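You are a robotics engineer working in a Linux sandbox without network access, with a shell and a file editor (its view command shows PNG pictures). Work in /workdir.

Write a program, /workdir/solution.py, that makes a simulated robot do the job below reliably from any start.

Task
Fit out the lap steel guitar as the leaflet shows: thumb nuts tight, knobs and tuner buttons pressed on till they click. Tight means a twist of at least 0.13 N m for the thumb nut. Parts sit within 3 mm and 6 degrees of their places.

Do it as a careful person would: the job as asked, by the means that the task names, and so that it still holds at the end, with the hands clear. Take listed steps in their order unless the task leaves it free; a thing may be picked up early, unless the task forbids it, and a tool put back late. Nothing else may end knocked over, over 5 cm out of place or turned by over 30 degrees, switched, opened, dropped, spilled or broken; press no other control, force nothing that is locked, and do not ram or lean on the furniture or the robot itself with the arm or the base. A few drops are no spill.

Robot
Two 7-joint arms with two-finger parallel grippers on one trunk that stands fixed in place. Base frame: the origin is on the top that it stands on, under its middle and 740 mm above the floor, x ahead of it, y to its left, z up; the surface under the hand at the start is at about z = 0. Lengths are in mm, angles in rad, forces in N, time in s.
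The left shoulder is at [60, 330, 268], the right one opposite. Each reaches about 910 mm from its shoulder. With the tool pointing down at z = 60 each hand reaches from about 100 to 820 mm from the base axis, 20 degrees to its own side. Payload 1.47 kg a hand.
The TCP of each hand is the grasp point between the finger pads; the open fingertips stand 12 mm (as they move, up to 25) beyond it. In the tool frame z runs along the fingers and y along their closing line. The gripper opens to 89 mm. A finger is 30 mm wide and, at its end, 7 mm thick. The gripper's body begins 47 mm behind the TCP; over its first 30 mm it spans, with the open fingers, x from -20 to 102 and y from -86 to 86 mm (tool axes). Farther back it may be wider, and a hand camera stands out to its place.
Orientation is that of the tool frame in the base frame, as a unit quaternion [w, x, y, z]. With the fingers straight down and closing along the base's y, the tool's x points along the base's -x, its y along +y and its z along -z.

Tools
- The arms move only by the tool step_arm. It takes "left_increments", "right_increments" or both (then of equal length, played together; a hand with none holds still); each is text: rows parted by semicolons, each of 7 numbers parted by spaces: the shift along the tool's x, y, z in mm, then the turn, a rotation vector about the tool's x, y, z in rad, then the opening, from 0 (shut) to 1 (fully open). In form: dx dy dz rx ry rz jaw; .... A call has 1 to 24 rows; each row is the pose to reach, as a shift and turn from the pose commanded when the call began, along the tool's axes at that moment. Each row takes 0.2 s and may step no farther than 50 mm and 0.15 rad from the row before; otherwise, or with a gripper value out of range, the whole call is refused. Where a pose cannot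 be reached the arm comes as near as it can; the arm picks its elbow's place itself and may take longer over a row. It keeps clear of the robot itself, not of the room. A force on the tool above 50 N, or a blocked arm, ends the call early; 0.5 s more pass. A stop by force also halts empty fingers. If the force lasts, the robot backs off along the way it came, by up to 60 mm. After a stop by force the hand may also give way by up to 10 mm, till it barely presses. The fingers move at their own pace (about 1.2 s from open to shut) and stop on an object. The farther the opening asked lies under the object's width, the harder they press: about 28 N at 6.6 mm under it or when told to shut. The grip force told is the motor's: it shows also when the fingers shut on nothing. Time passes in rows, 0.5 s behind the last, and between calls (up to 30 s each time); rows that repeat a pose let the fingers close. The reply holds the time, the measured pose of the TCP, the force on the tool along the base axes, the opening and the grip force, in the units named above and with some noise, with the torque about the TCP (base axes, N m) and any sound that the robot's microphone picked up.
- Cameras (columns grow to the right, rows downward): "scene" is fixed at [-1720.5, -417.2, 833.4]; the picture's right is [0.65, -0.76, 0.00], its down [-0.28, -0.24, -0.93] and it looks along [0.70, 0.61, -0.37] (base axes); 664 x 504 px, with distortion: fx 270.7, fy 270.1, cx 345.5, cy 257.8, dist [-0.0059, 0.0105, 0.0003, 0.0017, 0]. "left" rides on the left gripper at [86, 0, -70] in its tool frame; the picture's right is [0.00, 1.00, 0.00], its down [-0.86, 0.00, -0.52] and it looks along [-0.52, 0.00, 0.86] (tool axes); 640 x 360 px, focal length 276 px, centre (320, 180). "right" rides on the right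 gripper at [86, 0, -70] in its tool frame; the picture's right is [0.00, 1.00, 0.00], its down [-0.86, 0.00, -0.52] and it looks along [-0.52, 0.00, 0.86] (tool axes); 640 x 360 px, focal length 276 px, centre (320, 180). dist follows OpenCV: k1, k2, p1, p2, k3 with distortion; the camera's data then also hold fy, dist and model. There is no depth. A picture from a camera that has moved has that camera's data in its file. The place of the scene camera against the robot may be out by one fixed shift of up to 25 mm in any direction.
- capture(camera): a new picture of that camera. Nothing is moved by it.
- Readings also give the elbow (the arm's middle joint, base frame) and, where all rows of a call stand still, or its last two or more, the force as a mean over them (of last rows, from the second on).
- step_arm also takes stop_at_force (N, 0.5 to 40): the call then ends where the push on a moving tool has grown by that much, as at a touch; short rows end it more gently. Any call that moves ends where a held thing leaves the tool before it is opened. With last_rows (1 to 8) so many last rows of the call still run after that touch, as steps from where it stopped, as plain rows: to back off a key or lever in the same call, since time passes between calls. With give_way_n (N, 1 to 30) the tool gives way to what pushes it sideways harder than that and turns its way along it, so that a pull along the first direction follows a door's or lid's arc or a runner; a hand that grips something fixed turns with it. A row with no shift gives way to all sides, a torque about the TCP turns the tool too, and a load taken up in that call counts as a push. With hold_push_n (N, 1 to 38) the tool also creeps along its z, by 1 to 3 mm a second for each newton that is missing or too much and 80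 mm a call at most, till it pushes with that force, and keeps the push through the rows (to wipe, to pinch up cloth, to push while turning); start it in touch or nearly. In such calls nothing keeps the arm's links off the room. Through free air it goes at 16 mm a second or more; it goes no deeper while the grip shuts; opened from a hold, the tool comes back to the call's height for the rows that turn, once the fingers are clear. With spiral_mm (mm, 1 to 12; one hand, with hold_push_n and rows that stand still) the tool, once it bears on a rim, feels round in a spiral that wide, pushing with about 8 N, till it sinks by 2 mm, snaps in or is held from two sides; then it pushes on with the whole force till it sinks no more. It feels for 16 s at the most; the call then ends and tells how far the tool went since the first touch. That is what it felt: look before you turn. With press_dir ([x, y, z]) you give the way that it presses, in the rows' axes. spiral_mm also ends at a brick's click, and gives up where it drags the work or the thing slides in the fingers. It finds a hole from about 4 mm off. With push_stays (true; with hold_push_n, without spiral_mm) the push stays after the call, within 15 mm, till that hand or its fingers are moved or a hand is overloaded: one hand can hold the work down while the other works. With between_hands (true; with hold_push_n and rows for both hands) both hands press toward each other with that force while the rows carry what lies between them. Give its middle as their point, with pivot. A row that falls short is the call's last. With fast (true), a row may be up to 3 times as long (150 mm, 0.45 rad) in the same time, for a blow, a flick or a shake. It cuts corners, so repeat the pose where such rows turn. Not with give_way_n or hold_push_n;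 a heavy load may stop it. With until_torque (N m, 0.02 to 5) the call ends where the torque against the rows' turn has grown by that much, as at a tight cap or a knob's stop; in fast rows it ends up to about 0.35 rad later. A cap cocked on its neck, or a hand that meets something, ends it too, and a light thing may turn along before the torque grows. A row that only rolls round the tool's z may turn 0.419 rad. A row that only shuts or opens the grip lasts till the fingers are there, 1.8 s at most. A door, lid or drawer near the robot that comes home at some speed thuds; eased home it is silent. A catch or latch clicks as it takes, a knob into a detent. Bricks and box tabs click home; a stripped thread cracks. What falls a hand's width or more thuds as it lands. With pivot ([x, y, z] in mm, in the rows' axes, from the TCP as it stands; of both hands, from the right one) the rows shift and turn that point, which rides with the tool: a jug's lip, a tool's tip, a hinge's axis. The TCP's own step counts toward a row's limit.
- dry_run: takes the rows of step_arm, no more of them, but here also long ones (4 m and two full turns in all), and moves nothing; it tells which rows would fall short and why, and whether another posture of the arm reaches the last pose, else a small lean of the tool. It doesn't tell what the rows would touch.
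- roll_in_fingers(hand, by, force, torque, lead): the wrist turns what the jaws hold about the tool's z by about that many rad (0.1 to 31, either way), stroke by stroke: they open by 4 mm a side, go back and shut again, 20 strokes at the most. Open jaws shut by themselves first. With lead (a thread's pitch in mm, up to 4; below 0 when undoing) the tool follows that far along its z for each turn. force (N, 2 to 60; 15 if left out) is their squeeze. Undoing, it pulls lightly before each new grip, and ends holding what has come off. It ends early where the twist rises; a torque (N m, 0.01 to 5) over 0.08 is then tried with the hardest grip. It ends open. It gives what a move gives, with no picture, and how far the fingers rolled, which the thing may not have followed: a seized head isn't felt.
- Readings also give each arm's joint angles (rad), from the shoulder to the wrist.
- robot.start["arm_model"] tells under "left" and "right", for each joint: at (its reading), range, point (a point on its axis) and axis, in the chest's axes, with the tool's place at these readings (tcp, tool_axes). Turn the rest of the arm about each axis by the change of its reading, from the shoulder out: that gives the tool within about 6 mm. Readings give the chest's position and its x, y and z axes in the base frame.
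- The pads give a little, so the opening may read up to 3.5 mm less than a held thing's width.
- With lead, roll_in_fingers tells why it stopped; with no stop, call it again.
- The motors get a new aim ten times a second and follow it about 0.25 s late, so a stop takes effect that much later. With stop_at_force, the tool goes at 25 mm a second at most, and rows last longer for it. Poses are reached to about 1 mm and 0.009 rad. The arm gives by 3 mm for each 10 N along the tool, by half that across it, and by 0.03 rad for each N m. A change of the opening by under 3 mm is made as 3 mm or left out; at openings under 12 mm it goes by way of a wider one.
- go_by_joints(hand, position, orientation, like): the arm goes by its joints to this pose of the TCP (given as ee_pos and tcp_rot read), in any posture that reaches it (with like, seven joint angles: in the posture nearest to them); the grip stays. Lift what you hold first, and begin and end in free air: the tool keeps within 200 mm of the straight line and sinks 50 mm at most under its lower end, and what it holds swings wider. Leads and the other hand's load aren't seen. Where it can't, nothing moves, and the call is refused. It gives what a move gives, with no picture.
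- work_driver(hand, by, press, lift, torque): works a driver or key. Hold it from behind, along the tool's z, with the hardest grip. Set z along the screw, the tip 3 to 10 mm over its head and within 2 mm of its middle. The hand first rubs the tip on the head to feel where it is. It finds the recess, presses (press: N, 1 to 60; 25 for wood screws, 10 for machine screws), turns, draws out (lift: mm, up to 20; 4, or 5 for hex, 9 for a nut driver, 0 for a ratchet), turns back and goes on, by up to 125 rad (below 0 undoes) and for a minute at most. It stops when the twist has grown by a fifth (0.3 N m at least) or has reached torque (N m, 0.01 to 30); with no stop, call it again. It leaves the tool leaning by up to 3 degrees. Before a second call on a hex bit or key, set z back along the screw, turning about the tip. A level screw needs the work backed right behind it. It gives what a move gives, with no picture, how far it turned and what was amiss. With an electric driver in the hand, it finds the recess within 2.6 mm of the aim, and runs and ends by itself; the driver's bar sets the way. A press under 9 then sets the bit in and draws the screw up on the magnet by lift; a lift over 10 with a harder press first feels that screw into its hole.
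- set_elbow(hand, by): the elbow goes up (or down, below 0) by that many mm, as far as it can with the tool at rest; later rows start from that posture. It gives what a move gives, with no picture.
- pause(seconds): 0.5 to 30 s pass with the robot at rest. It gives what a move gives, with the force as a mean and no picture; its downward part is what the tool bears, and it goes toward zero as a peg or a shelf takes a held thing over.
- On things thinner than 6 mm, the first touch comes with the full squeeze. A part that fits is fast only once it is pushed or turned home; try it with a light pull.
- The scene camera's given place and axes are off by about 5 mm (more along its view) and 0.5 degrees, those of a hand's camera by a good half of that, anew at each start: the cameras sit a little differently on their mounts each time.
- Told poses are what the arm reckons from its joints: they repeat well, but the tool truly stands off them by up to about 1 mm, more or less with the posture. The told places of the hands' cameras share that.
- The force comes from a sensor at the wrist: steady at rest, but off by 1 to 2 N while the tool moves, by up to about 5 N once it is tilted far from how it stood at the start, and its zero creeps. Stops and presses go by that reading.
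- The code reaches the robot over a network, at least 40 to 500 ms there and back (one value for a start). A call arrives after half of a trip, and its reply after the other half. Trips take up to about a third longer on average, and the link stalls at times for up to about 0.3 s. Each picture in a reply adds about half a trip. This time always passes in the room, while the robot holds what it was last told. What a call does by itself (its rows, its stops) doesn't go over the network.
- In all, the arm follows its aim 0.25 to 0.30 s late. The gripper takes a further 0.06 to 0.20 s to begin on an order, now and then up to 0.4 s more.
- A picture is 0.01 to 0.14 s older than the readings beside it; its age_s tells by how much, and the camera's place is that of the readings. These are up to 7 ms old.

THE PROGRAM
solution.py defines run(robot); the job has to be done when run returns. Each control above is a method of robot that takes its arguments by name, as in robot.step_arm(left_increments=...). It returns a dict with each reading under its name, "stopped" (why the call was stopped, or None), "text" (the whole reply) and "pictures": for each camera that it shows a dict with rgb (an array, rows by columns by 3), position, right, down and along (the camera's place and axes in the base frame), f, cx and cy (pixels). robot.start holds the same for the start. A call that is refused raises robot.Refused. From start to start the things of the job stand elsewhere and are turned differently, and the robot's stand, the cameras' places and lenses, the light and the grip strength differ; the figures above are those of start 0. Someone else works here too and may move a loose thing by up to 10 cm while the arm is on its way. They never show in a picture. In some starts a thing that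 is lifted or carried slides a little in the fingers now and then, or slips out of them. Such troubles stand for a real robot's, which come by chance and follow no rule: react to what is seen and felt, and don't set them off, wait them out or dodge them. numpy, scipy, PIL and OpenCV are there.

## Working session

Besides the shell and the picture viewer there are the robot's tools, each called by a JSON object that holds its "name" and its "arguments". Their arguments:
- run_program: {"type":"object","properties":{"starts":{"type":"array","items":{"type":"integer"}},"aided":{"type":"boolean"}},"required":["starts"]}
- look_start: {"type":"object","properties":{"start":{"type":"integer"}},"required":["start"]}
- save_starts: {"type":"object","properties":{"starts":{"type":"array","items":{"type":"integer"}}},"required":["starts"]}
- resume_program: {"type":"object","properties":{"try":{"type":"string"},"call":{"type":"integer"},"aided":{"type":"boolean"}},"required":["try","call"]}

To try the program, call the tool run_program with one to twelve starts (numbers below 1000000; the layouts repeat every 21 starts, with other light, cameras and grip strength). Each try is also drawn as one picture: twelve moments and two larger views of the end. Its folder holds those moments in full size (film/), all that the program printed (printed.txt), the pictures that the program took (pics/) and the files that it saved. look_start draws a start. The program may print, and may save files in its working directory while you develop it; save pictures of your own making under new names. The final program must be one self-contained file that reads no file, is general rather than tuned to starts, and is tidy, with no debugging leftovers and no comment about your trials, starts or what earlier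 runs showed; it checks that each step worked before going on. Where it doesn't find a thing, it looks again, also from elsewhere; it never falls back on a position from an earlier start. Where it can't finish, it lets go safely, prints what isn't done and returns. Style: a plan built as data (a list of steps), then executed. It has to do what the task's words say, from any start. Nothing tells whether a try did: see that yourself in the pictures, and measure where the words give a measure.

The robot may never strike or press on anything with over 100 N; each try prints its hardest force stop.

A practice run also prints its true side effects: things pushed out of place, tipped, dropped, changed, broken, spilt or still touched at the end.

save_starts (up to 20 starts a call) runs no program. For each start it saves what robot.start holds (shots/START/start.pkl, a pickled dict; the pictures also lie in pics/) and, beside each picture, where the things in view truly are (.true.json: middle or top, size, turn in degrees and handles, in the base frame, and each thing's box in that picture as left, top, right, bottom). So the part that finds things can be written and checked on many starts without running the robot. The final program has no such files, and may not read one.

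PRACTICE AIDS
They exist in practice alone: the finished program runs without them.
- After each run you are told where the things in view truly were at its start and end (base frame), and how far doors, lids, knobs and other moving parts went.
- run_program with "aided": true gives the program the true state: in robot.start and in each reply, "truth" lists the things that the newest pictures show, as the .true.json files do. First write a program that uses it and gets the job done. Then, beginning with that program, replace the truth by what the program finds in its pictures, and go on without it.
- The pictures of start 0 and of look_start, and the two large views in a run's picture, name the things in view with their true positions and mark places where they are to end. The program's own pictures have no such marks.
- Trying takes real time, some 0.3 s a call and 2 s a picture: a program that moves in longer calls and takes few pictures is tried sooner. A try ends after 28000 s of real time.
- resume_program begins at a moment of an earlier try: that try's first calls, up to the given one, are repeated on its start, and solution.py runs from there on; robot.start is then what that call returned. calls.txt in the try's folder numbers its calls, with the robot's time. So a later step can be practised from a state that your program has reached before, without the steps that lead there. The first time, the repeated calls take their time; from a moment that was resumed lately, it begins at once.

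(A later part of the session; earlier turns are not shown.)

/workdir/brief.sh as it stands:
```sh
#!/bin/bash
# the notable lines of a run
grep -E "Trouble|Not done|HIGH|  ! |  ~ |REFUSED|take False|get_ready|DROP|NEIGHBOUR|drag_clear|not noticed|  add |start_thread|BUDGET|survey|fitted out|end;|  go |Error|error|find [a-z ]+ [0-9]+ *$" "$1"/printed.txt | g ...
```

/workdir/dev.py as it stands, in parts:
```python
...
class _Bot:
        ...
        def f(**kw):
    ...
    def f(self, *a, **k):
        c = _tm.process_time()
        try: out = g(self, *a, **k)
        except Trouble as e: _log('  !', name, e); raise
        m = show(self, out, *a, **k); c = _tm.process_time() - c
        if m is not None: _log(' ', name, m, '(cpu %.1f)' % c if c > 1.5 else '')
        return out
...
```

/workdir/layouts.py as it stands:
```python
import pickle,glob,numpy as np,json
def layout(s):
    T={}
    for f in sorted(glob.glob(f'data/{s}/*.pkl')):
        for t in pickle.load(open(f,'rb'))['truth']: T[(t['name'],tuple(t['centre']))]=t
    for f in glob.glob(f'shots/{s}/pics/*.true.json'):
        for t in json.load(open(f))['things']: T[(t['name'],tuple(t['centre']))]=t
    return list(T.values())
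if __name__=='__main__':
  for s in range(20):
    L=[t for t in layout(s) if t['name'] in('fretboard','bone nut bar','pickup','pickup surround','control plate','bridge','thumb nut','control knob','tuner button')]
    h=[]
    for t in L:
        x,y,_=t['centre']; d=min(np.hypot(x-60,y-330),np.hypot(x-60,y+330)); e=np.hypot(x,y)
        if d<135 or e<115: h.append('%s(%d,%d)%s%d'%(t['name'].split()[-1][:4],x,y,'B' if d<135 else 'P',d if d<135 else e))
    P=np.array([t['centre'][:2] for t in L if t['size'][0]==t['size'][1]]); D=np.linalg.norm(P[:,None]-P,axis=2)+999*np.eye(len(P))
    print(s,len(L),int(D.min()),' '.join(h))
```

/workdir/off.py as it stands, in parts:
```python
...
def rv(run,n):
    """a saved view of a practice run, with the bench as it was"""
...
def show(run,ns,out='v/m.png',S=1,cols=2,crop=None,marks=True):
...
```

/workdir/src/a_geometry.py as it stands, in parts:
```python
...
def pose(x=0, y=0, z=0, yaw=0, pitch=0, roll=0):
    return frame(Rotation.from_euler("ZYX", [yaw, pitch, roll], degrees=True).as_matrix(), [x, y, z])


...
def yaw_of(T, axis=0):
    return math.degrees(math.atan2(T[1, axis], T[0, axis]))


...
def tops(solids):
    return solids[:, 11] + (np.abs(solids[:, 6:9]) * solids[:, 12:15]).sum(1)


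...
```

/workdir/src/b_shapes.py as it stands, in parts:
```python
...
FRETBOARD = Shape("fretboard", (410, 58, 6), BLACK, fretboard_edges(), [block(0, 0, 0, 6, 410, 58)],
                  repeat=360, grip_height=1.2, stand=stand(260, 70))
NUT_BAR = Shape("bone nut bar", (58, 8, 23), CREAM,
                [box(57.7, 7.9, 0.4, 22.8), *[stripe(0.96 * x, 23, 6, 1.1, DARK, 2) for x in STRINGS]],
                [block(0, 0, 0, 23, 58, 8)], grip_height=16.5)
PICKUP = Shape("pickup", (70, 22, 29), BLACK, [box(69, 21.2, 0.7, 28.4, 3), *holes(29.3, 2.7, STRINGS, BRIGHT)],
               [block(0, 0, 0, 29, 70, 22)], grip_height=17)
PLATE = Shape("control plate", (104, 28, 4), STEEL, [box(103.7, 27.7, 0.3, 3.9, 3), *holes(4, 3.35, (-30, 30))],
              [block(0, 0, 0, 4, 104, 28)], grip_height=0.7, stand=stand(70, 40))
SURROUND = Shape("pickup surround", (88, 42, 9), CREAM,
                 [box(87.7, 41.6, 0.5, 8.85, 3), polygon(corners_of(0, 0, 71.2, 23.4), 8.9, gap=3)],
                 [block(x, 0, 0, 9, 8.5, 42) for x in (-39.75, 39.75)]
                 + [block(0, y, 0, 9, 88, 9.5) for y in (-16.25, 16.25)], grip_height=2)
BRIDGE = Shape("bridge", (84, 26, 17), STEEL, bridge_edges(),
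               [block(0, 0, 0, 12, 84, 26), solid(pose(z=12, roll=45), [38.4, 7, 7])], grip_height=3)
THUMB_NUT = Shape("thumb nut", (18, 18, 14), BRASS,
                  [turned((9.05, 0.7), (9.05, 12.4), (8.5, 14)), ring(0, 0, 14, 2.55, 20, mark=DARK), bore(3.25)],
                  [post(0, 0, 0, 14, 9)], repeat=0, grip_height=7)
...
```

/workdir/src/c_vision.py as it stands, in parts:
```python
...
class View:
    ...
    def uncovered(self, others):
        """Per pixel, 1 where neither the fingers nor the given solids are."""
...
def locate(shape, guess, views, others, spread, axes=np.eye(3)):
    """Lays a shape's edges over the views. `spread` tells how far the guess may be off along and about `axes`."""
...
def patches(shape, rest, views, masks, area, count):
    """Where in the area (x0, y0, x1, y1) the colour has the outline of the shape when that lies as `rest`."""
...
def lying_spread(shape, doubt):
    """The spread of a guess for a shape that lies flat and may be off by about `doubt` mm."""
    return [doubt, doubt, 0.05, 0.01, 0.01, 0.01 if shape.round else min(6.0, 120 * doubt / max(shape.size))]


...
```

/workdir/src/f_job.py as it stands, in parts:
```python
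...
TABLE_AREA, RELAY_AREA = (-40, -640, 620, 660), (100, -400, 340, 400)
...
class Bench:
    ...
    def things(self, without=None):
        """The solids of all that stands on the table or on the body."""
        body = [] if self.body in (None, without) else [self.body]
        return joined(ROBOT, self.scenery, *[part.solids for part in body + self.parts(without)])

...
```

```bash
cd /workdir; for s in 45 32 34 36; do echo "=== $s"; ./brief.sh runs/032_start$s 200; done
```

```text
=== 45
[ 34   49.6]   survey body (321.8 105.7 -0.0 y0.0 t0.0) err[-0.2  0.7 -0. ] tilt 0 mounts [array([ 0.29, -0.47, -4.02]), array([ 2.02, -1.97, -0.87])] (cpu 27.7)
[ 41   83.4]     find fretboard 1 
[ 42   85.4]   take False opening 74.5 
[ 49   93.0]   add fretboard (209.8 285.5 12.0 y90.0 t0.0) loose 
[ 71  143.6]   drag_clear bone nut bar (424.4 97.7 -0.0 y87.7 t0.0) 
[ 79  162.2]   go left (405.6 65.0 210.1 y-120.0 t165.0) wanted [ 0.78 -0.05  0.    2.15 -0.28  1.12 -1.19] got [ 0.54 -0.05  0.23  2.15 -0.27  1.12 -1.2 ] (405.7 65.1 210.3 y-119.9 t165.1) 
[100  207.4]   go left (221.9 -47.2 173.3 y-120.0 t165.0) wanted [ 1.26  0.    0.    2.19 -0.21  1.14 -0.72] got [ 1.01  0.    0.26  2.19 -0.22  1.14 -0.72] (221.1 -47.2 172.6 y-120.0 t164.8) 
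[131  268.5]   add bone nut bar (126.6 116.3 -0.0 y111.4 t0.0) loose 
[133  275.9] REFUSED go_by_joints it found no way there; nothing moved
[133  282.3]   go left (185.3 159.2 98.4 y-67.6 t170.3) wanted [ 0.08 -1.66  1.1   3.12  1.24  1.58 -1.07] got [ 1.59 -1.49 -1.03  3.15 -1.12  1.34  0.44] (185.4 160.4 97.7 y-67.1 t170.2) 
[178  341.9]   ~ step_arm stopped in row 4 (left hand): the held thing left the tool; the commanded pose is now the measured one
[178  341.9]   ! take the part slipped out of the fingers
Trouble with the control plate at (64, -247) on the body: the part slipped out of the fingers.
[183  346.4] REFUSED go_by_joints it found no way there; nothing moved
[184  354.1]   ~ step_arm left hand out of reach, approached as far as the arm can: row 7 (row 7: the arm would meet the other arm; short by 0.0 mm and 0.087 rad)
[184  354.1]   ! go a pose was out of reach
[184  354.1]   add control plate (91.9 -110.5 12.0 y-61.0 t0.0) loose 
[248  451.3]   ~ step_arm stopped in row 4 (right hand): the held thing left the tool; the commanded pose is now the measured one
[248  451.3]   ! take the part slipped out of the fingers
Trouble with the thumb nut at (-30, -337) on the body: the part slipped out of the fingers.
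[254  457.3]   add thumb nut (197.8 -226.9 8.7 y179.6 t91.8) loose 
[288  514.0]   start_thread True bottom 56.3 F [-0.4 -0.5 -0.5] 
[294  583.4]   ~ roll_in_fingers fingers rolled: 19.199 | strokes: 7
[296  643.8]   ~ roll_in_fingers fingers rolled: 15.708 | strokes: 6
[298  664.9]   ~ roll_in_fingers fingers rolled: 0.367 | strokes: 2 | stopped: the twist at the wrist rose to the torque asked for
[324  701.8]   add thumb nut (323.1 -322.7 0.0 y-108.6 t0.0) loose 
[341  732.4]   start_thread True bottom 56.5 F [ 0.3  0.1 -0.4] 
[347  801.2]   ~ roll_in_fingers fingers rolled: 19.024 | strokes: 7
[349  878.0]   ~ roll_in_fingers fingers rolled: 16.616 | strokes: 8 | stopped: the twist at the wrist rose to the torque asked for
The guitar is fitted out.
[723 1395.8] end; real 1299 s
=== 32
[ 34   52.4]   survey body (371.6 55.3 0.0 y-0.0 t0.0) err[-0.4  0.3  0. ] tilt 0 mounts [array([ 0.67,  0.29, -3.05]), array([ 3.1 , -1.45,  5.9 ])] (cpu 26.4)
[ 55  114.1]   go left (170.1 -24.8 97.4 y10.5 t160.0) wanted [ 1.11 -0.03  0.    2.49  0.46  0.83  0.96] got [ 0.89 -0.03  0.23  2.5   0.47  0.83  0.95] (169.3 -24.9 97.1 y10.5 t160.1) 
[147  254.3]   lower gap 9.72 at (371.3 -282.0 40.2 y-0.1 t0.0) off [-0.19 -0.02] F [-0.3 -0.2  0.6]  <<<<< HIGH 
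[156  266.5]   lower gap 9.40 at (371.5 -282.0 40.2 y-0.2 t0.0) off [-0.28  0.15] F [-0.2 -0.2  0.6]  <<<<< HIGH 
[157  270.8]   ~ step_arm the right tool went since the first touch: [-1.6, 0.2, -10.1] | stopped in row 2 (right hand): it sank and bears again, or is held from two sides; the commanded pose is now t
[176  298.8]   start_thread True bottom 56.7 F [-0.8 -0.3  0. ] 
[182  368.3]   ~ roll_in_fingers fingers rolled: 19.199 | strokes: 7
[184  445.9]   ~ roll_in_fingers fingers rolled: 16.441 | strokes: 8 | stopped: the twist at the wrist rose to the torque asked for
[219  498.2]   start_thread True bottom 56.5 F [0.5 0.1 0.4] 
[225  567.6]   ~ roll_in_fingers fingers rolled: 18.675 | strokes: 7
[227  645.0]   ~ roll_in_fingers fingers rolled: 16.877 | strokes: 8 | stopped: the twist at the wrist rose to the torque asked for
The guitar is fitted out.
[512 1066.6] end; real 968 s
=== 34
[ 22   33.2]   go right (381.0 -331.9 125.0 y-70.0 t180.0) wanted [-0.01 -0.35  0.    2.71  0.    0.78  1.22] got [-0.02 -0.35  0.    2.72  0.    0.77  1.21] (380.5 -334.2 124.2 y-69.9 t179.9) 
[ 34   47.5]   survey body (371.5 -45.1 0.0 y0.0 t0.0)  mounts [array([3.16, 1.67, 1.45]), array([-0.12, -5.06,  1.3 ])] (cpu 29.1)
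[ 43   87.5]   ~ step_arm stopped in row 4 (left hand): the held thing left the tool; the commanded pose is now the measured one
[ 43   87.5]   ! take the part slipped out of the fingers
Trouble with the fretboard at (0, 32) on the body: the part slipped out of the fingers.
[ 49   94.0]   add fretboard (247.9 134.5 12.0 y87.4 t0.0) loose 
[124  207.2]   lower gap 15.70 at (435.9 -295.8 40.7 y90.0 t0.0) off [1.03 0.4 ] F [-0.2  0.6  1. ]  <<<<< HIGH 
[132  214.9]   lower gap 15.77 at (435.9 -295.8 40.7 y90.0 t0.0) off [0.04 0.44] F [-0.2  0.   0.7]  <<<<< HIGH 
[133  220.9]   ~ step_arm the right tool went since the first touch: [-0.3, 3.3, -16.2] | stopped in row 2 (right hand): it sank and bears again, or is held from two sides; the commanded pose is now t
[210  327.7]   start_thread True bottom 56.4 F [2.2 3.3 0.2] 
[216  397.6]   ~ roll_in_fingers fingers rolled: 19.199 | strokes: 7
[218  458.6]   ~ roll_in_fingers fingers rolled: 15.708 | strokes: 6
[220  482.5]   ~ roll_in_fingers fingers rolled: 1.065 | strokes: 2 | stopped: the twist at the wrist rose to the torque asked for
[228  491.7]     find thumb nut 1 
[229  493.7]   take False opening 28.0 
[235  500.9] REFUSED go_by_joints it found no way there; nothing moved
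[239  509.6]   add thumb nut (121.0 -414.1 5.7 y-19.2 t33.0) loose 
[242  517.0]   get_ready False  shunned 2 
[248  523.8] REFUSED go_by_joints it found no way there; nothing moved
[249  533.9]   go right (100.1 -449.8 167.3 y60.0 t165.0) wanted [-1.52 -1.17  0.    2.99  0.14  1.55 -2.59] got [-0.36 -1.79 -0.85  2.92 -0.63  1.93 -1.49] (100.0 -450.3 167.8 y60.0 t164.9) 
[252  536.0] REFUSED go_by_joints it found no way there; nothing moved
[252  538.0]   go right (100.0 -449.5 166.7 y60.0 t165.0) wanted [-1.52 -1.18  0.    2.99  0.14  1.55 -2.59] got [-1.16 -1.23 -0.32  2.99 -0.11  1.54 -2.28] (100.2 -449.4 167.5 y60.0 t165.2) 
[256  544.5]   add thumb nut (123.5 -408.4 0.0 y-2.5 t0.0) loose 
[263  562.3]     find thumb nut 1 
[264  564.3]   take False opening 34.0 
[270  571.1] REFUSED go_by_joints it found no way there; nothing moved
[271  581.1]   go right (101.0 -447.0 165.7 y60.0 t165.0) wanted [-1.52 -1.19  0.    3.    0.14  1.56 -2.58] got [-0.36 -1.79 -0.85  2.92 -0.62  1.93 -1.48] (101.5 -447.0 166.0 y59.7 t165.1) 
[274  583.2] REFUSED go_by_joints it found no way there; nothing moved
[274  585.3]   go right (101.3 -447.1 165.4 y59.9 t165.1) wanted [-1.51 -1.19  0.    3.    0.14  1.55 -2.58] got [-1.14 -1.25 -0.34  3.   -0.12  1.55 -2.25] (101.4 -446.8 165.6 y59.9 t165.2) 
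[278  591.7]   add thumb nut (123.0 -408.9 0.7 y1.2 t5.6) loose 
[302  637.6]   add thumb nut (249.0 -150.7 0.0 y-14.8 t0.0) loose 
[319  668.1]   start_thread True bottom 56.1 F [1.1 1.  0.4] 
[325  737.3]   ~ roll_in_fingers fingers rolled: 18.326 | strokes: 7
[327  798.4]   ~ roll_in_fingers fingers rolled: 15.708 | strokes: 6
[329  821.6]   ~ roll_in_fingers fingers rolled: 1.1 | strokes: 3 | stopped: the twist at the wrist rose to the torque asked for
The guitar is fitted out.
[630 1191.2] end; real 1077 s
=== 36
[ 34   50.6]   survey body (371.5 54.9 -0.0 y-0.0 t0.0) err[-0.5 -0.1 -0. ] tilt 0 mounts [array([-3.03, -0.61, -1.51]), array([-1.6 ,  0.3 ,  3.56])] (cpu 27.6)
[144  227.9]   lower gap 9.02 at (371.6 -282.9 40.1 y180.0 t0.0) off [0.69 0.01] F [-0.1  0.1 -0.8]  <<<<< HIGH 
[153  238.9]   lower gap 8.90 at (371.5 -283.1 40.0 y-180.0 t0.0) off [ 0.46 -0.39] F [-0.4 -0.3  0.7]  <<<<< HIGH 
[154  242.4]   ~ step_arm the right tool went since the first touch: [-0.2, -1.1, -9.4] | stopped in row 2 (right hand): it sank and bears again, or is held from two sides; the commanded pose is now t
[191  292.9]   start_thread True bottom 56.5 F [0.4 0.4 0.2] 
[197  362.9]   ~ roll_in_fingers fingers rolled: 19.199 | strokes: 7
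[199  423.8]   ~ roll_in_fingers fingers rolled: 15.708 | strokes: 6
[201  447.8]   ~ roll_in_fingers fingers rolled: 1.082 | strokes: 2 | stopped: the twist at the wrist rose to the torque asked for
[237  497.2]   start_thread True bottom 56.6 F [0.8 0.6 0.6] 
[243  567.0]   ~ roll_in_fingers fingers rolled: 18.675 | strokes: 7
[245  627.6]   ~ roll_in_fingers fingers rolled: 15.708 | strokes: 6
[247  650.3]   ~ roll_in_fingers fingers rolled: 0.82 | strokes: 2 | stopped: the twist at the wrist rose to the torque asked for
[311  735.6]   lower gap 1.64 at (434.5 -222.3 44.8 y-45.1 t0.0) off [0.35 0.2 ] F [0.3 0.1 1. ]  <<<<< HIGH 
The guitar is fitted out.
[582 1105.3] end; real 984 s
```

```bash
cd /workdir; awk '/^\[ *([0-9]|[0-9][0-9]|1[0-3][0-9]) /' runs/032_start45/printed.txt | grep -E "find |choose|candid|drag|add|NEIGH|take|Trouble" | sed -E 's/\(cpu [0-9.]+\)//' | cut -c1-260 | head -50
```

```text
[ 21   28.7]     find packet of strings 8 (277.3 620.3 -0.0 y9.0 t0.0) 0.60(f0.60 s1.58 c0.79) err[-2.7  0.3 -0. ] tilt 0
[ 21   28.7]     find tin of wax 8 (279.0 -416.7 -0.0 y-0.0 t0.0) 0.56(f0.56 s3.00 c0.98) 
[ 34   49.6]     find fretboard 8 (209.8 285.3 12.0 y90.0 t0.0) 0.65(f0.65 s9.68 c0.54) err[-0.2  0.3  0. ] tilt 0
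[ 34   49.6]     find pickup surround 8 (183.6 -95.0 0.0 y98.0 t0.0) 0.86(f0.86 s6.20 c1.00) err[-0.4  1.  -0.5] tilt 0
[ 34   49.6]     find pickup 8 (187.8 11.9 0.0 y96.8 t0.0) 0.82(f0.82 s4.54 c0.59) err[-0.2  0.9 -0.5] tilt 0
[ 34   49.6]     find bridge 8 (198.8 -250.7 -0.0 y98.7 t0.0) 0.62(f0.62 s5.29 c0.87) err[-0.2  1.3 -0.5] tilt 0
[ 34   49.6]     find control plate 8 (89.9 -116.7 12.0 y101.1 t0.0) 0.70(f0.70 s5.08 c1.00) err[-0.1  1.3  0. ] tilt 0
[ 34   49.6]     find bone nut bar 8 (424.4 97.7 -0.0 y87.7 t0.0) 0.48(f0.48 s1.86 c0.99) err[297.4 -18.3  -0.5] tilt 0
[ 34   49.6]     find control knob 8 (86.8 11.4 0.0 y0.0 t0.0) 0.75(f0.75 s4.37 c0.90)  ; (86.9 -28.7 0.0 y-0.0 t0.0) 0.71(f0.71 s4.52 c0.82) 
[ 34   49.6]     find thumb nut 8 (49.5 -241.6 -0.0 y0.0 t0.0) 0.76(f0.76 s3.84 c0.96) err[ 0.5  0.4 -0. ] tilt 0 ; (196.4 -170.9 -0.0 y-0.0 t0.0) 0.74(f0.74 s5.52 c0.94) err[ 0.4  1.1 -0. ] tilt 0
[ 34   49.6]     find tuner button 8 (126.6 446.9 -0.0 y-0.0 t0.0) 0.81(f0.81 s1.88 c0.97) err[-0.4  0.9 -0.5] tilt 0 ; (66.4 159.2 0.0 y0.0 t0.0) 0.73(f0.73 s4.45 c0.94) err[ 28.4 -69.8  -0.5] tilt 0 ; (95.2 259.5 0.0 y0.0 t0.0) 0.69(f0.69 s4.70 c0.91) err[-0
[ 34   49.6]   choose left fretboard at (209.8 285.3 12.0 y90.0 t0.0) tool (209.8 280.7 39.1 y-90.0 t150.0) lean 30 w 58 open 74  
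[ 37   77.8]     find fretboard 1 (210.2 284.4 12.0 y90.1 t0.0) 0.52(f0.72 s1.22 c0.22) err[ 0.2 -0.6 -0. ] tilt 0
[ 41   83.4]     find fretboard 1 
[ 42   85.4]   take False opening 74.5 
[ 49   93.0]   candidates fretboard 3 views: (209.8 285.4 11.8 y89.9 t0.1) ev1.33(f0.70 s4.47 c0.48) err[-0.2  0.4 -0.2] tilt 0 
[ 49   93.0]   add fretboard (209.8 285.5 12.0 y90.0 t0.0) loose 
[ 49   93.0]   choose left fretboard at (209.8 285.5 12.0 y90.0 t0.0) tool (209.8 284.2 38.2 y90.0 t160.0) lean -20 w 58 open 74  
[ 52  109.4]     find fretboard 1 (209.4 284.8 12.0 y90.1 t0.0) 0.74(f0.88 s0.99 c0.34) err[-0.6 -0.2  0. ] tilt 0
[ 56  115.1]     find fretboard 1 (209.8 284.8 12.0 y90.1 t0.0) 0.86(f0.86 s0.56 c0.63) err[-0.2 -0.2 -0. ] tilt 0
[ 58  119.5]   take True opening 58.0 
[ 67  129.6]   choose NONE 
[ 71  143.6]   drag_clear bone nut bar (424.4 97.7 -0.0 y87.7 t0.0) 
[ 78  153.7]   candidates bone nut bar 3 views:  
[ 84  171.0]   candidates bone nut bar 3 views: (209.5 -44.7 43.2 y96.4 t176.2) ev0.20(f0.70 s0.68 c0.82) err[  81.8 -160.5   19.7] tilt 0 ; (423.0 62.8 10.3 y88.5 t98.8) ev0.10(f0.46 s1.86 c1.00) err[307.4 -53.5  -3.4] tilt 0 ; (230.5 -29.1 58.4 y137.0 t168.3
[ 90  183.6]   candidates bone nut bar 3 views: (189.7 -83.8 37.7 y88.4 t146.5) ev0.02(f0.41 s2.03 c0.64) err[  66.6 -204.9   16.1] tilt 0 
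[ 97  198.4]   candidates bone nut bar 3 views: (422.9 62.9 9.5 y88.3 t95.3) ev0.07(f0.44 s2.03 c1.00) err[307.3 -53.5  -3.6] tilt 0 ; (344.4 20.1 64.8 y88.9 t171.0) ev-0.07(f0.35 s1.40 c0.85) err[218.7 -97.1  41.5] tilt 0 
[103  210.2]   candidates bone nut bar 3 views: (289.0 14.8 45.8 y85.8 t87.6) ev-0.04(f0.37 s1.37 c0.54) err[ 173.4 -102.1   34.3] tilt 0 ; (185.3 -78.4 29.2 y105.4 t129.9) ev-0.05(f0.37 s1.65 c0.61) err[  50.3 -198.2    9.8] tilt 0 
[111  222.7]   candidates bone nut bar 4 views: (428.6 93.5 0.5 y88.5 t10.4) ev0.39(f0.80 s0.98 c1.00) err[299.5 -22.5  -0.2] tilt 0 ; (112.9 -109.2 19.8 y113.6 t68.9) ev0.30(f0.60 s1.49 c0.98) err[ -24.3 -228.5   12. ] tilt 0 ; (133.9 124.2 21.9 y125.8 t114.8
[117  240.9]   candidates bone nut bar 3 views:  
[123  254.8]   candidates bone nut bar 3 views: (102.2 -132.9 9.8 y100.9 t84.0) ev0.12(f0.60 s0.61 c1.00) err[ -36. -251.   -1.] tilt 0 ; (77.7 -98.5 17.4 y101.0 t84.7) ev-0.12(f0.36 s2.90 c0.99) err[ -38.  -212.2    6.4] tilt 0 
[131  268.5]   candidates bone nut bar 3 views: (126.8 116.1 0.2 y111.4 t0.6) ev0.70(f0.63 s3.00 c1.00) err[-0.3  0.1 -0.3] tilt 0 
[131  268.5]   add bone nut bar (126.6 116.3 -0.0 y111.4 t0.0) loose 
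[131  268.5]   choose left bone nut bar at (126.6 116.3 -0.0 y111.4 t0.0) tool (126.6 116.3 41.3 y-68.6 t180.0) lean 0 w 8 open 24  
[135  284.4]     find bone nut bar 1 (126.6 115.9 0.0 y111.0 t0.0) 0.80(f0.80 s0.86 c1.00) err[-0.4 -0.1 -0.5] tilt 0
[139  289.1]     find bone nut bar 1 (126.7 116.2 0.0 y111.3 t0.0) 0.76(f0.76 s0.86 c1.00) err[-0.3  0.2 -0.5] tilt 0
```

```bash
cd /workdir; awk '/^\[ *(9[0-9]|1[0-4][0-9]) /' runs/032_start34/printed.txt | grep -E "see |follow_body|lower|choose|in_place" | sed -E 's/\(cpu [0-9.]+\)//' | cut -c1-200 | head -50; awk '/^\[ *(22[0-9]|2[3-9][0-9]|30[0-3]) /' runs/032_start34/printed.txt | grep -E "find |choose|candid|drag|add|NEIGH|take|Trouble|lower" | sed -E 's/\(cpu [0-9.]+\)//' | cut -c1-230
```

```text
[101  175.8]     see pickup fit 0.79 share 0.86 d [-0.51  0.1   0.18] [-0.02 -0.03  0.09] err[-0.9 -0.  -0. ] tilt 0
[101  175.8]     see body fit 0.76 share 1.04 d [ 0.57 -0.45  0.22] [-0.01  0.    0.04] err[-0.6 -0.4  0.4] tilt 0
[101  175.8]   follow_body (371.6 -45.4 0.4 y-0.0 t0.0) err[-0.4 -0.4  0.4] tilt 0 
[105  183.1]   lower gap -0.55 at (371.5 -318.4 26.4 y-0.0 t0.0) off [-0.16 -0.13] F [-0.2  0.6  0.4] 
[108  185.3]     see body fit 0.77 share 0.99 d [ 0.26 -0.09 -0.03] [-0.   -0.   -0.01] err[-0.1 -0.4  0.3] tilt 0
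[108  185.3]   follow_body (372.0 -45.4 0.4 y-0.0 t0.0) err[-0.  -0.4  0.4] tilt 0 
[108  185.3]   in_place True fit 0.73 share 0.80 col 0.87 d [ 0.32 -0.17 -0.43] 0.3deg err[-0.2 -0.4 -0.1] tilt 0 
[108  185.3]   choose right control plate at (107.4 -134.8 12.0 y106.2 t0.0) tool (104.5 -124.8 37.5 y-73.8 t180.0) lean 0 w 28 open 44  
[119  200.9]     see control plate fit 0.77 share 0.77 d [-0.32  0.19 -0.16] [-0.03 -0.66 -0.25] err[ 0.   0.1 -0.3] tilt 0
[119  200.9]     see body fit 0.69 share 0.38 d [ 0.11 -3.32  0.34] [-0.    0.01  0.03] err[-0.1 -3.8  0.7] tilt 0
[119  200.9]   follow_body (372.0 -48.8 0.7 y-0.0 t0.0) err[-0.  -3.8  0.7] tilt 0 
[124  207.2]   lower gap 15.70 at (435.9 -295.8 40.7 y90.0 t0.0) off [1.03 0.4 ] F [-0.2  0.6  1. ]  <<<<< HIGH 
[127  208.8]     see control plate fit 0.76 share 0.77 d [ 0.03 -0.   -0.05] [-0.03  0.01 -0.06] err[-0.4 -0.2  0.5] tilt 1
[127  208.8]     see body fit 0.76 share 0.36 d [-0.06  0.34  0.15] [ 0.01  0.   -0.01] err[-0.1 -3.4  0.9] tilt 0
[127  208.8]   follow_body (372.0 -48.8 0.7 y-0.0 t0.0) err[-0.  -3.8  0.7] tilt 0 
[132  214.9]   lower gap 15.77 at (435.9 -295.8 40.7 y90.0 t0.0) off [0.04 0.44] F [-0.2  0.   0.7]  <<<<< HIGH 
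[136  223.3]     see body fit 0.57 share 0.52 d [0.24 0.05 0.27] [-0.    0.01  0.  ] err[ 0.2 -3.7  1. ] tilt 0
[136  223.3]   follow_body (372.1 -48.9 0.8 y-0.0 t0.0) err[ 0.1 -3.9  0.8] tilt 0 
[136  223.3]   in_place False fit 0.79 share 0.63 col 1.00 d [-0.01  2.98  0.93] 0.2deg err[ 0.  -3.9  0.8] tilt 0 
[140  229.1]     see body fit 0.72 share 1.23 d [-0.32  3.3  -0.26] [ 0.   -0.   -0.07] err[ 0.  -0.5  0.5] tilt 0
[140  229.1]   follow_body (372.1 -45.4 0.5 y-0.1 t0.0) err[ 0.1 -0.4  0.5] tilt 0 
[140  229.1]   in_place True fit 0.81 share 0.92 col 0.98 d [1.17 0.16 0.91] 1.6deg err[-0.3 -0.5  0.5] tilt 0 
[140  229.1]   choose right pickup surround at (225.1 -297.1 0.0 y98.8 t0.0) tool (224.8 -295.0 29.4 y98.8 t160.0) lean 20 w 42 open 58  
[222  483.4]   choose right thumb nut at (169.1 -330.5 0.0 y0.0 t0.0) tool (179.3 -340.6 30.1 y-45.0 t145.0) lean 35 w 18 open 27 RELAY 1 
[224  485.4]     find thumb nut 1 (168.5 -328.5 0.0 y-0.0 t0.0) 0.72(f0.72 s0.96 c0.63) err[-1.5  0.5  0. ] tilt 0
[228  491.7]     find thumb nut 1 
[229  493.7]   take False opening 28.0 
[239  509.6]   candidates thumb nut 3 views: (121.0 -414.1 5.7 y-19.2 t33.0) ev0.17(f0.47 s2.60 c0.88) err[-1.3 -2.7  4.6] tilt 0 
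[239  509.6]   add thumb nut (121.0 -414.1 5.7 y-19.2 t33.0) loose 
[239  509.6]   choose right thumb nut at (121.0 -414.1 5.7 y-19.2 t33.0) tool (136.1 -417.4 37.4 y-26.5 t145.0) lean 25 w 22 open 38 RELAY 1 
[256  544.5]   candidates thumb nut 3 views: (123.0 -408.4 0.3 y-2.5 t4.4) ev0.59(f0.60 s2.90 c0.88) err[-0.4 -0.4  0.3] tilt 0 
[256  544.5]   add thumb nut (123.5 -408.4 0.0 y-2.5 t0.0) loose 
[256  544.5]   choose right thumb nut at (123.5 -408.4 0.0 y-2.5 t0.0) tool (130.1 -421.1 30.1 y-62.5 t145.0) lean 35 w 18 open 34 RELAY 1 
[259  556.0]     find thumb nut 1 (123.6 -407.9 0.0 y-0.0 t0.0) 0.71(f0.71 s0.94 c0.65) err[-0.4  0.1  0. ] tilt 0
[263  562.3]     find thumb nut 1 
[264  564.3]   take False opening 34.0 
[278  591.7]   candidates thumb nut 3 views: (123.0 -408.9 0.7 y1.2 t5.6) ev0.59(f0.60 s2.90 c0.88) err[-0.4 -0.6  0.6] tilt 0 
[278  591.7]   add thumb nut (123.0 -408.9 0.7 y1.2 t5.6) loose 
[278  591.7]   choose right thumb nut at (123.0 -408.9 0.7 y1.2 t5.6) tool (139.1 -408.6 32.7 y180.0 t128.0) lean -25 w 18 open 27 RELAY 1 
[287  615.5]   take True opening 17.2 
[293  625.1]   lower gap 0.53 at (250.3 -150.0 0.4 y91.2 t2.8) off [-0.26  0.76] F [-0.2  0.3  0.4] 
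[302  637.6]   candidates thumb nut 3 views: (248.8 -150.6 0.5 y-14.8 t2.8) ev0.91(f0.71 s2.94 c0.91) err[ 0.1 -0.4  0.5] tilt 0 
[302  637.6]   add thumb nut (249.0 -150.7 0.0 y-14.8 t0.0) loose 
[302  637.6]   choose right thumb nut at (249.0 -150.7 0.0 y-14.8 t0.0) tool (249.0 -150.7 32.0 y45.2 t180.0) lean 0 w 18 open 34  
```

```bash
cd /workdir; cat > t1.py <<'E'
from off import *
show('032_start34',[119,228,263],S=1,cols=2,out='v/a.png',marks=False)
show('032_start45',[41],S=1,cols=1,out='v/b.png',marks=False)
a=cv2.imread('v/a.png'); b=cv2.imread('v/b.png'); a[360:,640:]=b; cv2.imwrite('v/m.png',a)
E
python3 t1.py
```

```text
(no output)
```

View /workdir/v/m.png

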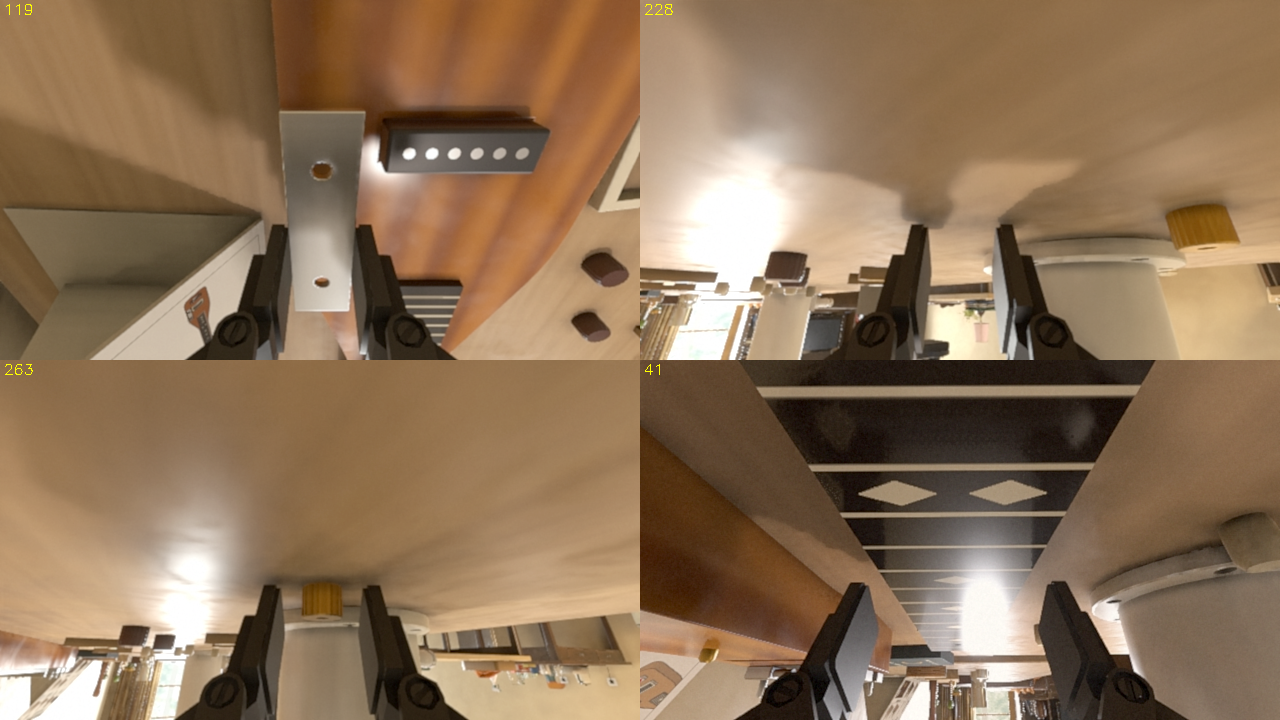

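```bash
cd /workdir; cat > t1.py <<'E'
from off import *
def show1(s): return '%s y%.1f sc%.2f f%.2f s%.2f c%.2f'%(s.pose[:3,3],yaw_of(s.pose),s.score,s.fit,s.share,s.colour)
for run,n,sh,near in(('032_start34',263,THUMB_NUT,(123,-408)),('032_start45',41,FRETBOARD,(210,285)),('031_start24',41,FRETBOARD,(210,285))):
    v=rv(run,n); p=min((p for p in v.b.loose if p.shape is sh),key=lambda p:math.dist(p.pose[:2,3],near)); o=v.b.things(p)
    s=locate(sh,p.pose,[v],o,lying_spread(sh,2+max(sh.size)/80)); print(run,n,p.pose[:3,3],show1(s))
    s=locate(sh,s.pose,[v],o,lying_spread(sh,1.5)); print('    ',show1(s))
    s=locate(sh,p.pose,[v],o,lying_spread(sh,1)); print('    narrow',show1(s))
    s=locate(sh,p.pose,[v],o,[1,1,1,.01,.01,.3]); print('    free z',show1(s))
ns=sorted(int(f[-7:-4]) for f in glob.glob('runs/032_start45/v0*.pkl'))[:14]; print(ns)
last=rv('032_start45',37); b=last.b
views=[rv('032_start45',n) for n in ns[:8]]
mounts={rv('032_start45',n).d['side']:rv('032_start45',n) for n in sorted(int(f[-7:-4]) for f in glob.glob('runs/032_start45/v*.pkl'))[14:140:3]}
for v in views: m=mounts[v.arm.side].arm; v.arm.mount=m.mount; v.arm.table_colour=m.table_colour; v.arm.camera_bias=m.camera_bias
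b.loose=[p for p in b.loose if p.shape in(FRETBOARD,SURROUND,PICKUP,BRIDGE,PLATE)]; o=b.things()
masks=[view.uncovered(o[tops(o)>4]) for view in views]
for g in patches(NUT_BAR,pose(),views,masks,TABLE_AREA,14):
    s=locate(NUT_BAR,g,views,o,lying_spread(NUT_BAR,2.7)); s=locate(NUT_BAR,s.pose,views,o,lying_spread(NUT_BAR,1.5)); print(g[:2,3],round(yaw_of(g)),show1(s))
s=locate(NUT_BAR,pose(127,116,0,111),views,o,lying_spread(NUT_BAR,1.5)); print('true',show1(s))
E
python3 t1.py
```

```text
032_start34 263 [ 123.56 -407.87    0.01] [ 122.99 -407.23    0.02] y-0.0 sc0.43 f0.72 s0.87 c0.10
     [ 122.98 -407.2     0.03] y-0.0 sc0.43 f0.72 s0.87 c0.10
    narrow [ 123.05 -407.32    0.03] y-0.0 sc0.43 f0.72 s0.87 c0.10
    free z [ 123.33 -407.81    0.15] y0.0 sc0.43 f0.72 s0.87 c0.10
032_start45 41 [210.17 284.41  11.98] [210.11 285.42  11.99] y89.9 sc0.41 f0.54 s1.08 c0.26
     [210.11 285.4   12.01] y89.9 sc0.41 f0.54 s1.08 c0.26
    narrow [210.09 285.4   12.  ] y90.0 sc0.41 f0.54 s1.08 c0.26
    free z [210.08 285.29  12.07] y90.0 sc0.41 f0.54 s1.08 c0.26
031_start24 41 [209.3  284.84  12.01] [209.4  284.61  12.03] y90.0 sc0.43 f0.55 s1.03 c0.28
     [209.4  284.6   12.04] y90.0 sc0.43 f0.55 s1.03 c0.27
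    narrow [209.4  284.61  12.03] y90.0 sc0.43 f0.55 s1.03 c0.28
    free z [209.4  284.56  12.08] y90.0 sc0.43 f0.55 s1.03 c0.27
[5, 7, 9, 11, 15, 17, 19, 21, 23, 25, 27, 30, 32, 34]
[423.5  69.5] 91 [427.58  65.04   0.01] y88.2 sc0.40 f0.81 s0.91 c0.00
[423.5  80. ] 91 [423.94  81.03  -0.  ] y88.2 sc0.47 f0.47 s2.02 c1.00
[423.5  90.5] 91 [424.22  91.03  -0.  ] y88.0 sc0.47 f0.47 s1.94 c1.00
[423.5 101. ] 91 [424.44  97.7   -0.  ] y87.7 sc0.47 f0.47 s1.86 c0.99
[423.5  59. ] 91 [427.58  65.04   0.01] y88.3 sc0.40 f0.81 s0.90 c0.00
[423.5 111.5] 91 [424.96 108.99  -0.  ] y87.3 sc0.43 f0.43 s1.68 c1.00
[425. 128.] 91 [429.52 122.71   0.  ] y87.7 sc0.39 f0.83 s0.48 c0.00
[425.  138.5] 91 [430.   134.67   0.  ] y87.4 sc0.29 f0.83 s0.34 c0.00
[425. 149.] 91 [430.64 148.89   0.  ] y87.2 sc0.14 f0.81 s0.17 c0.00
[128.  117.5] 112 [126.42 116.19   0.02] y111.6 sc0.68 f0.68 s5.65 c0.99
[425.  159.5] 91 [426.87 159.8   -0.  ] y88.5 sc0.13 f0.26 s1.02 c0.00
[425. 170.] 91 [428.32 169.06  -0.  ] y89.2 sc0.00 f0.00 s0.00 c0.00
[425.  180.5] 91 [427.85 178.61  -0.  ] y90.6 sc0.00 f0.00 s0.00 c0.00
[ 398.  -632.5] 0 [ 398.6 -640.2    0. ] y-0.1 sc0.17 f0.17 s0.86 c1.00
true [126.43 116.17   0.01] y111.6 sc0.68 f0.68 s5.65 c0.99
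```

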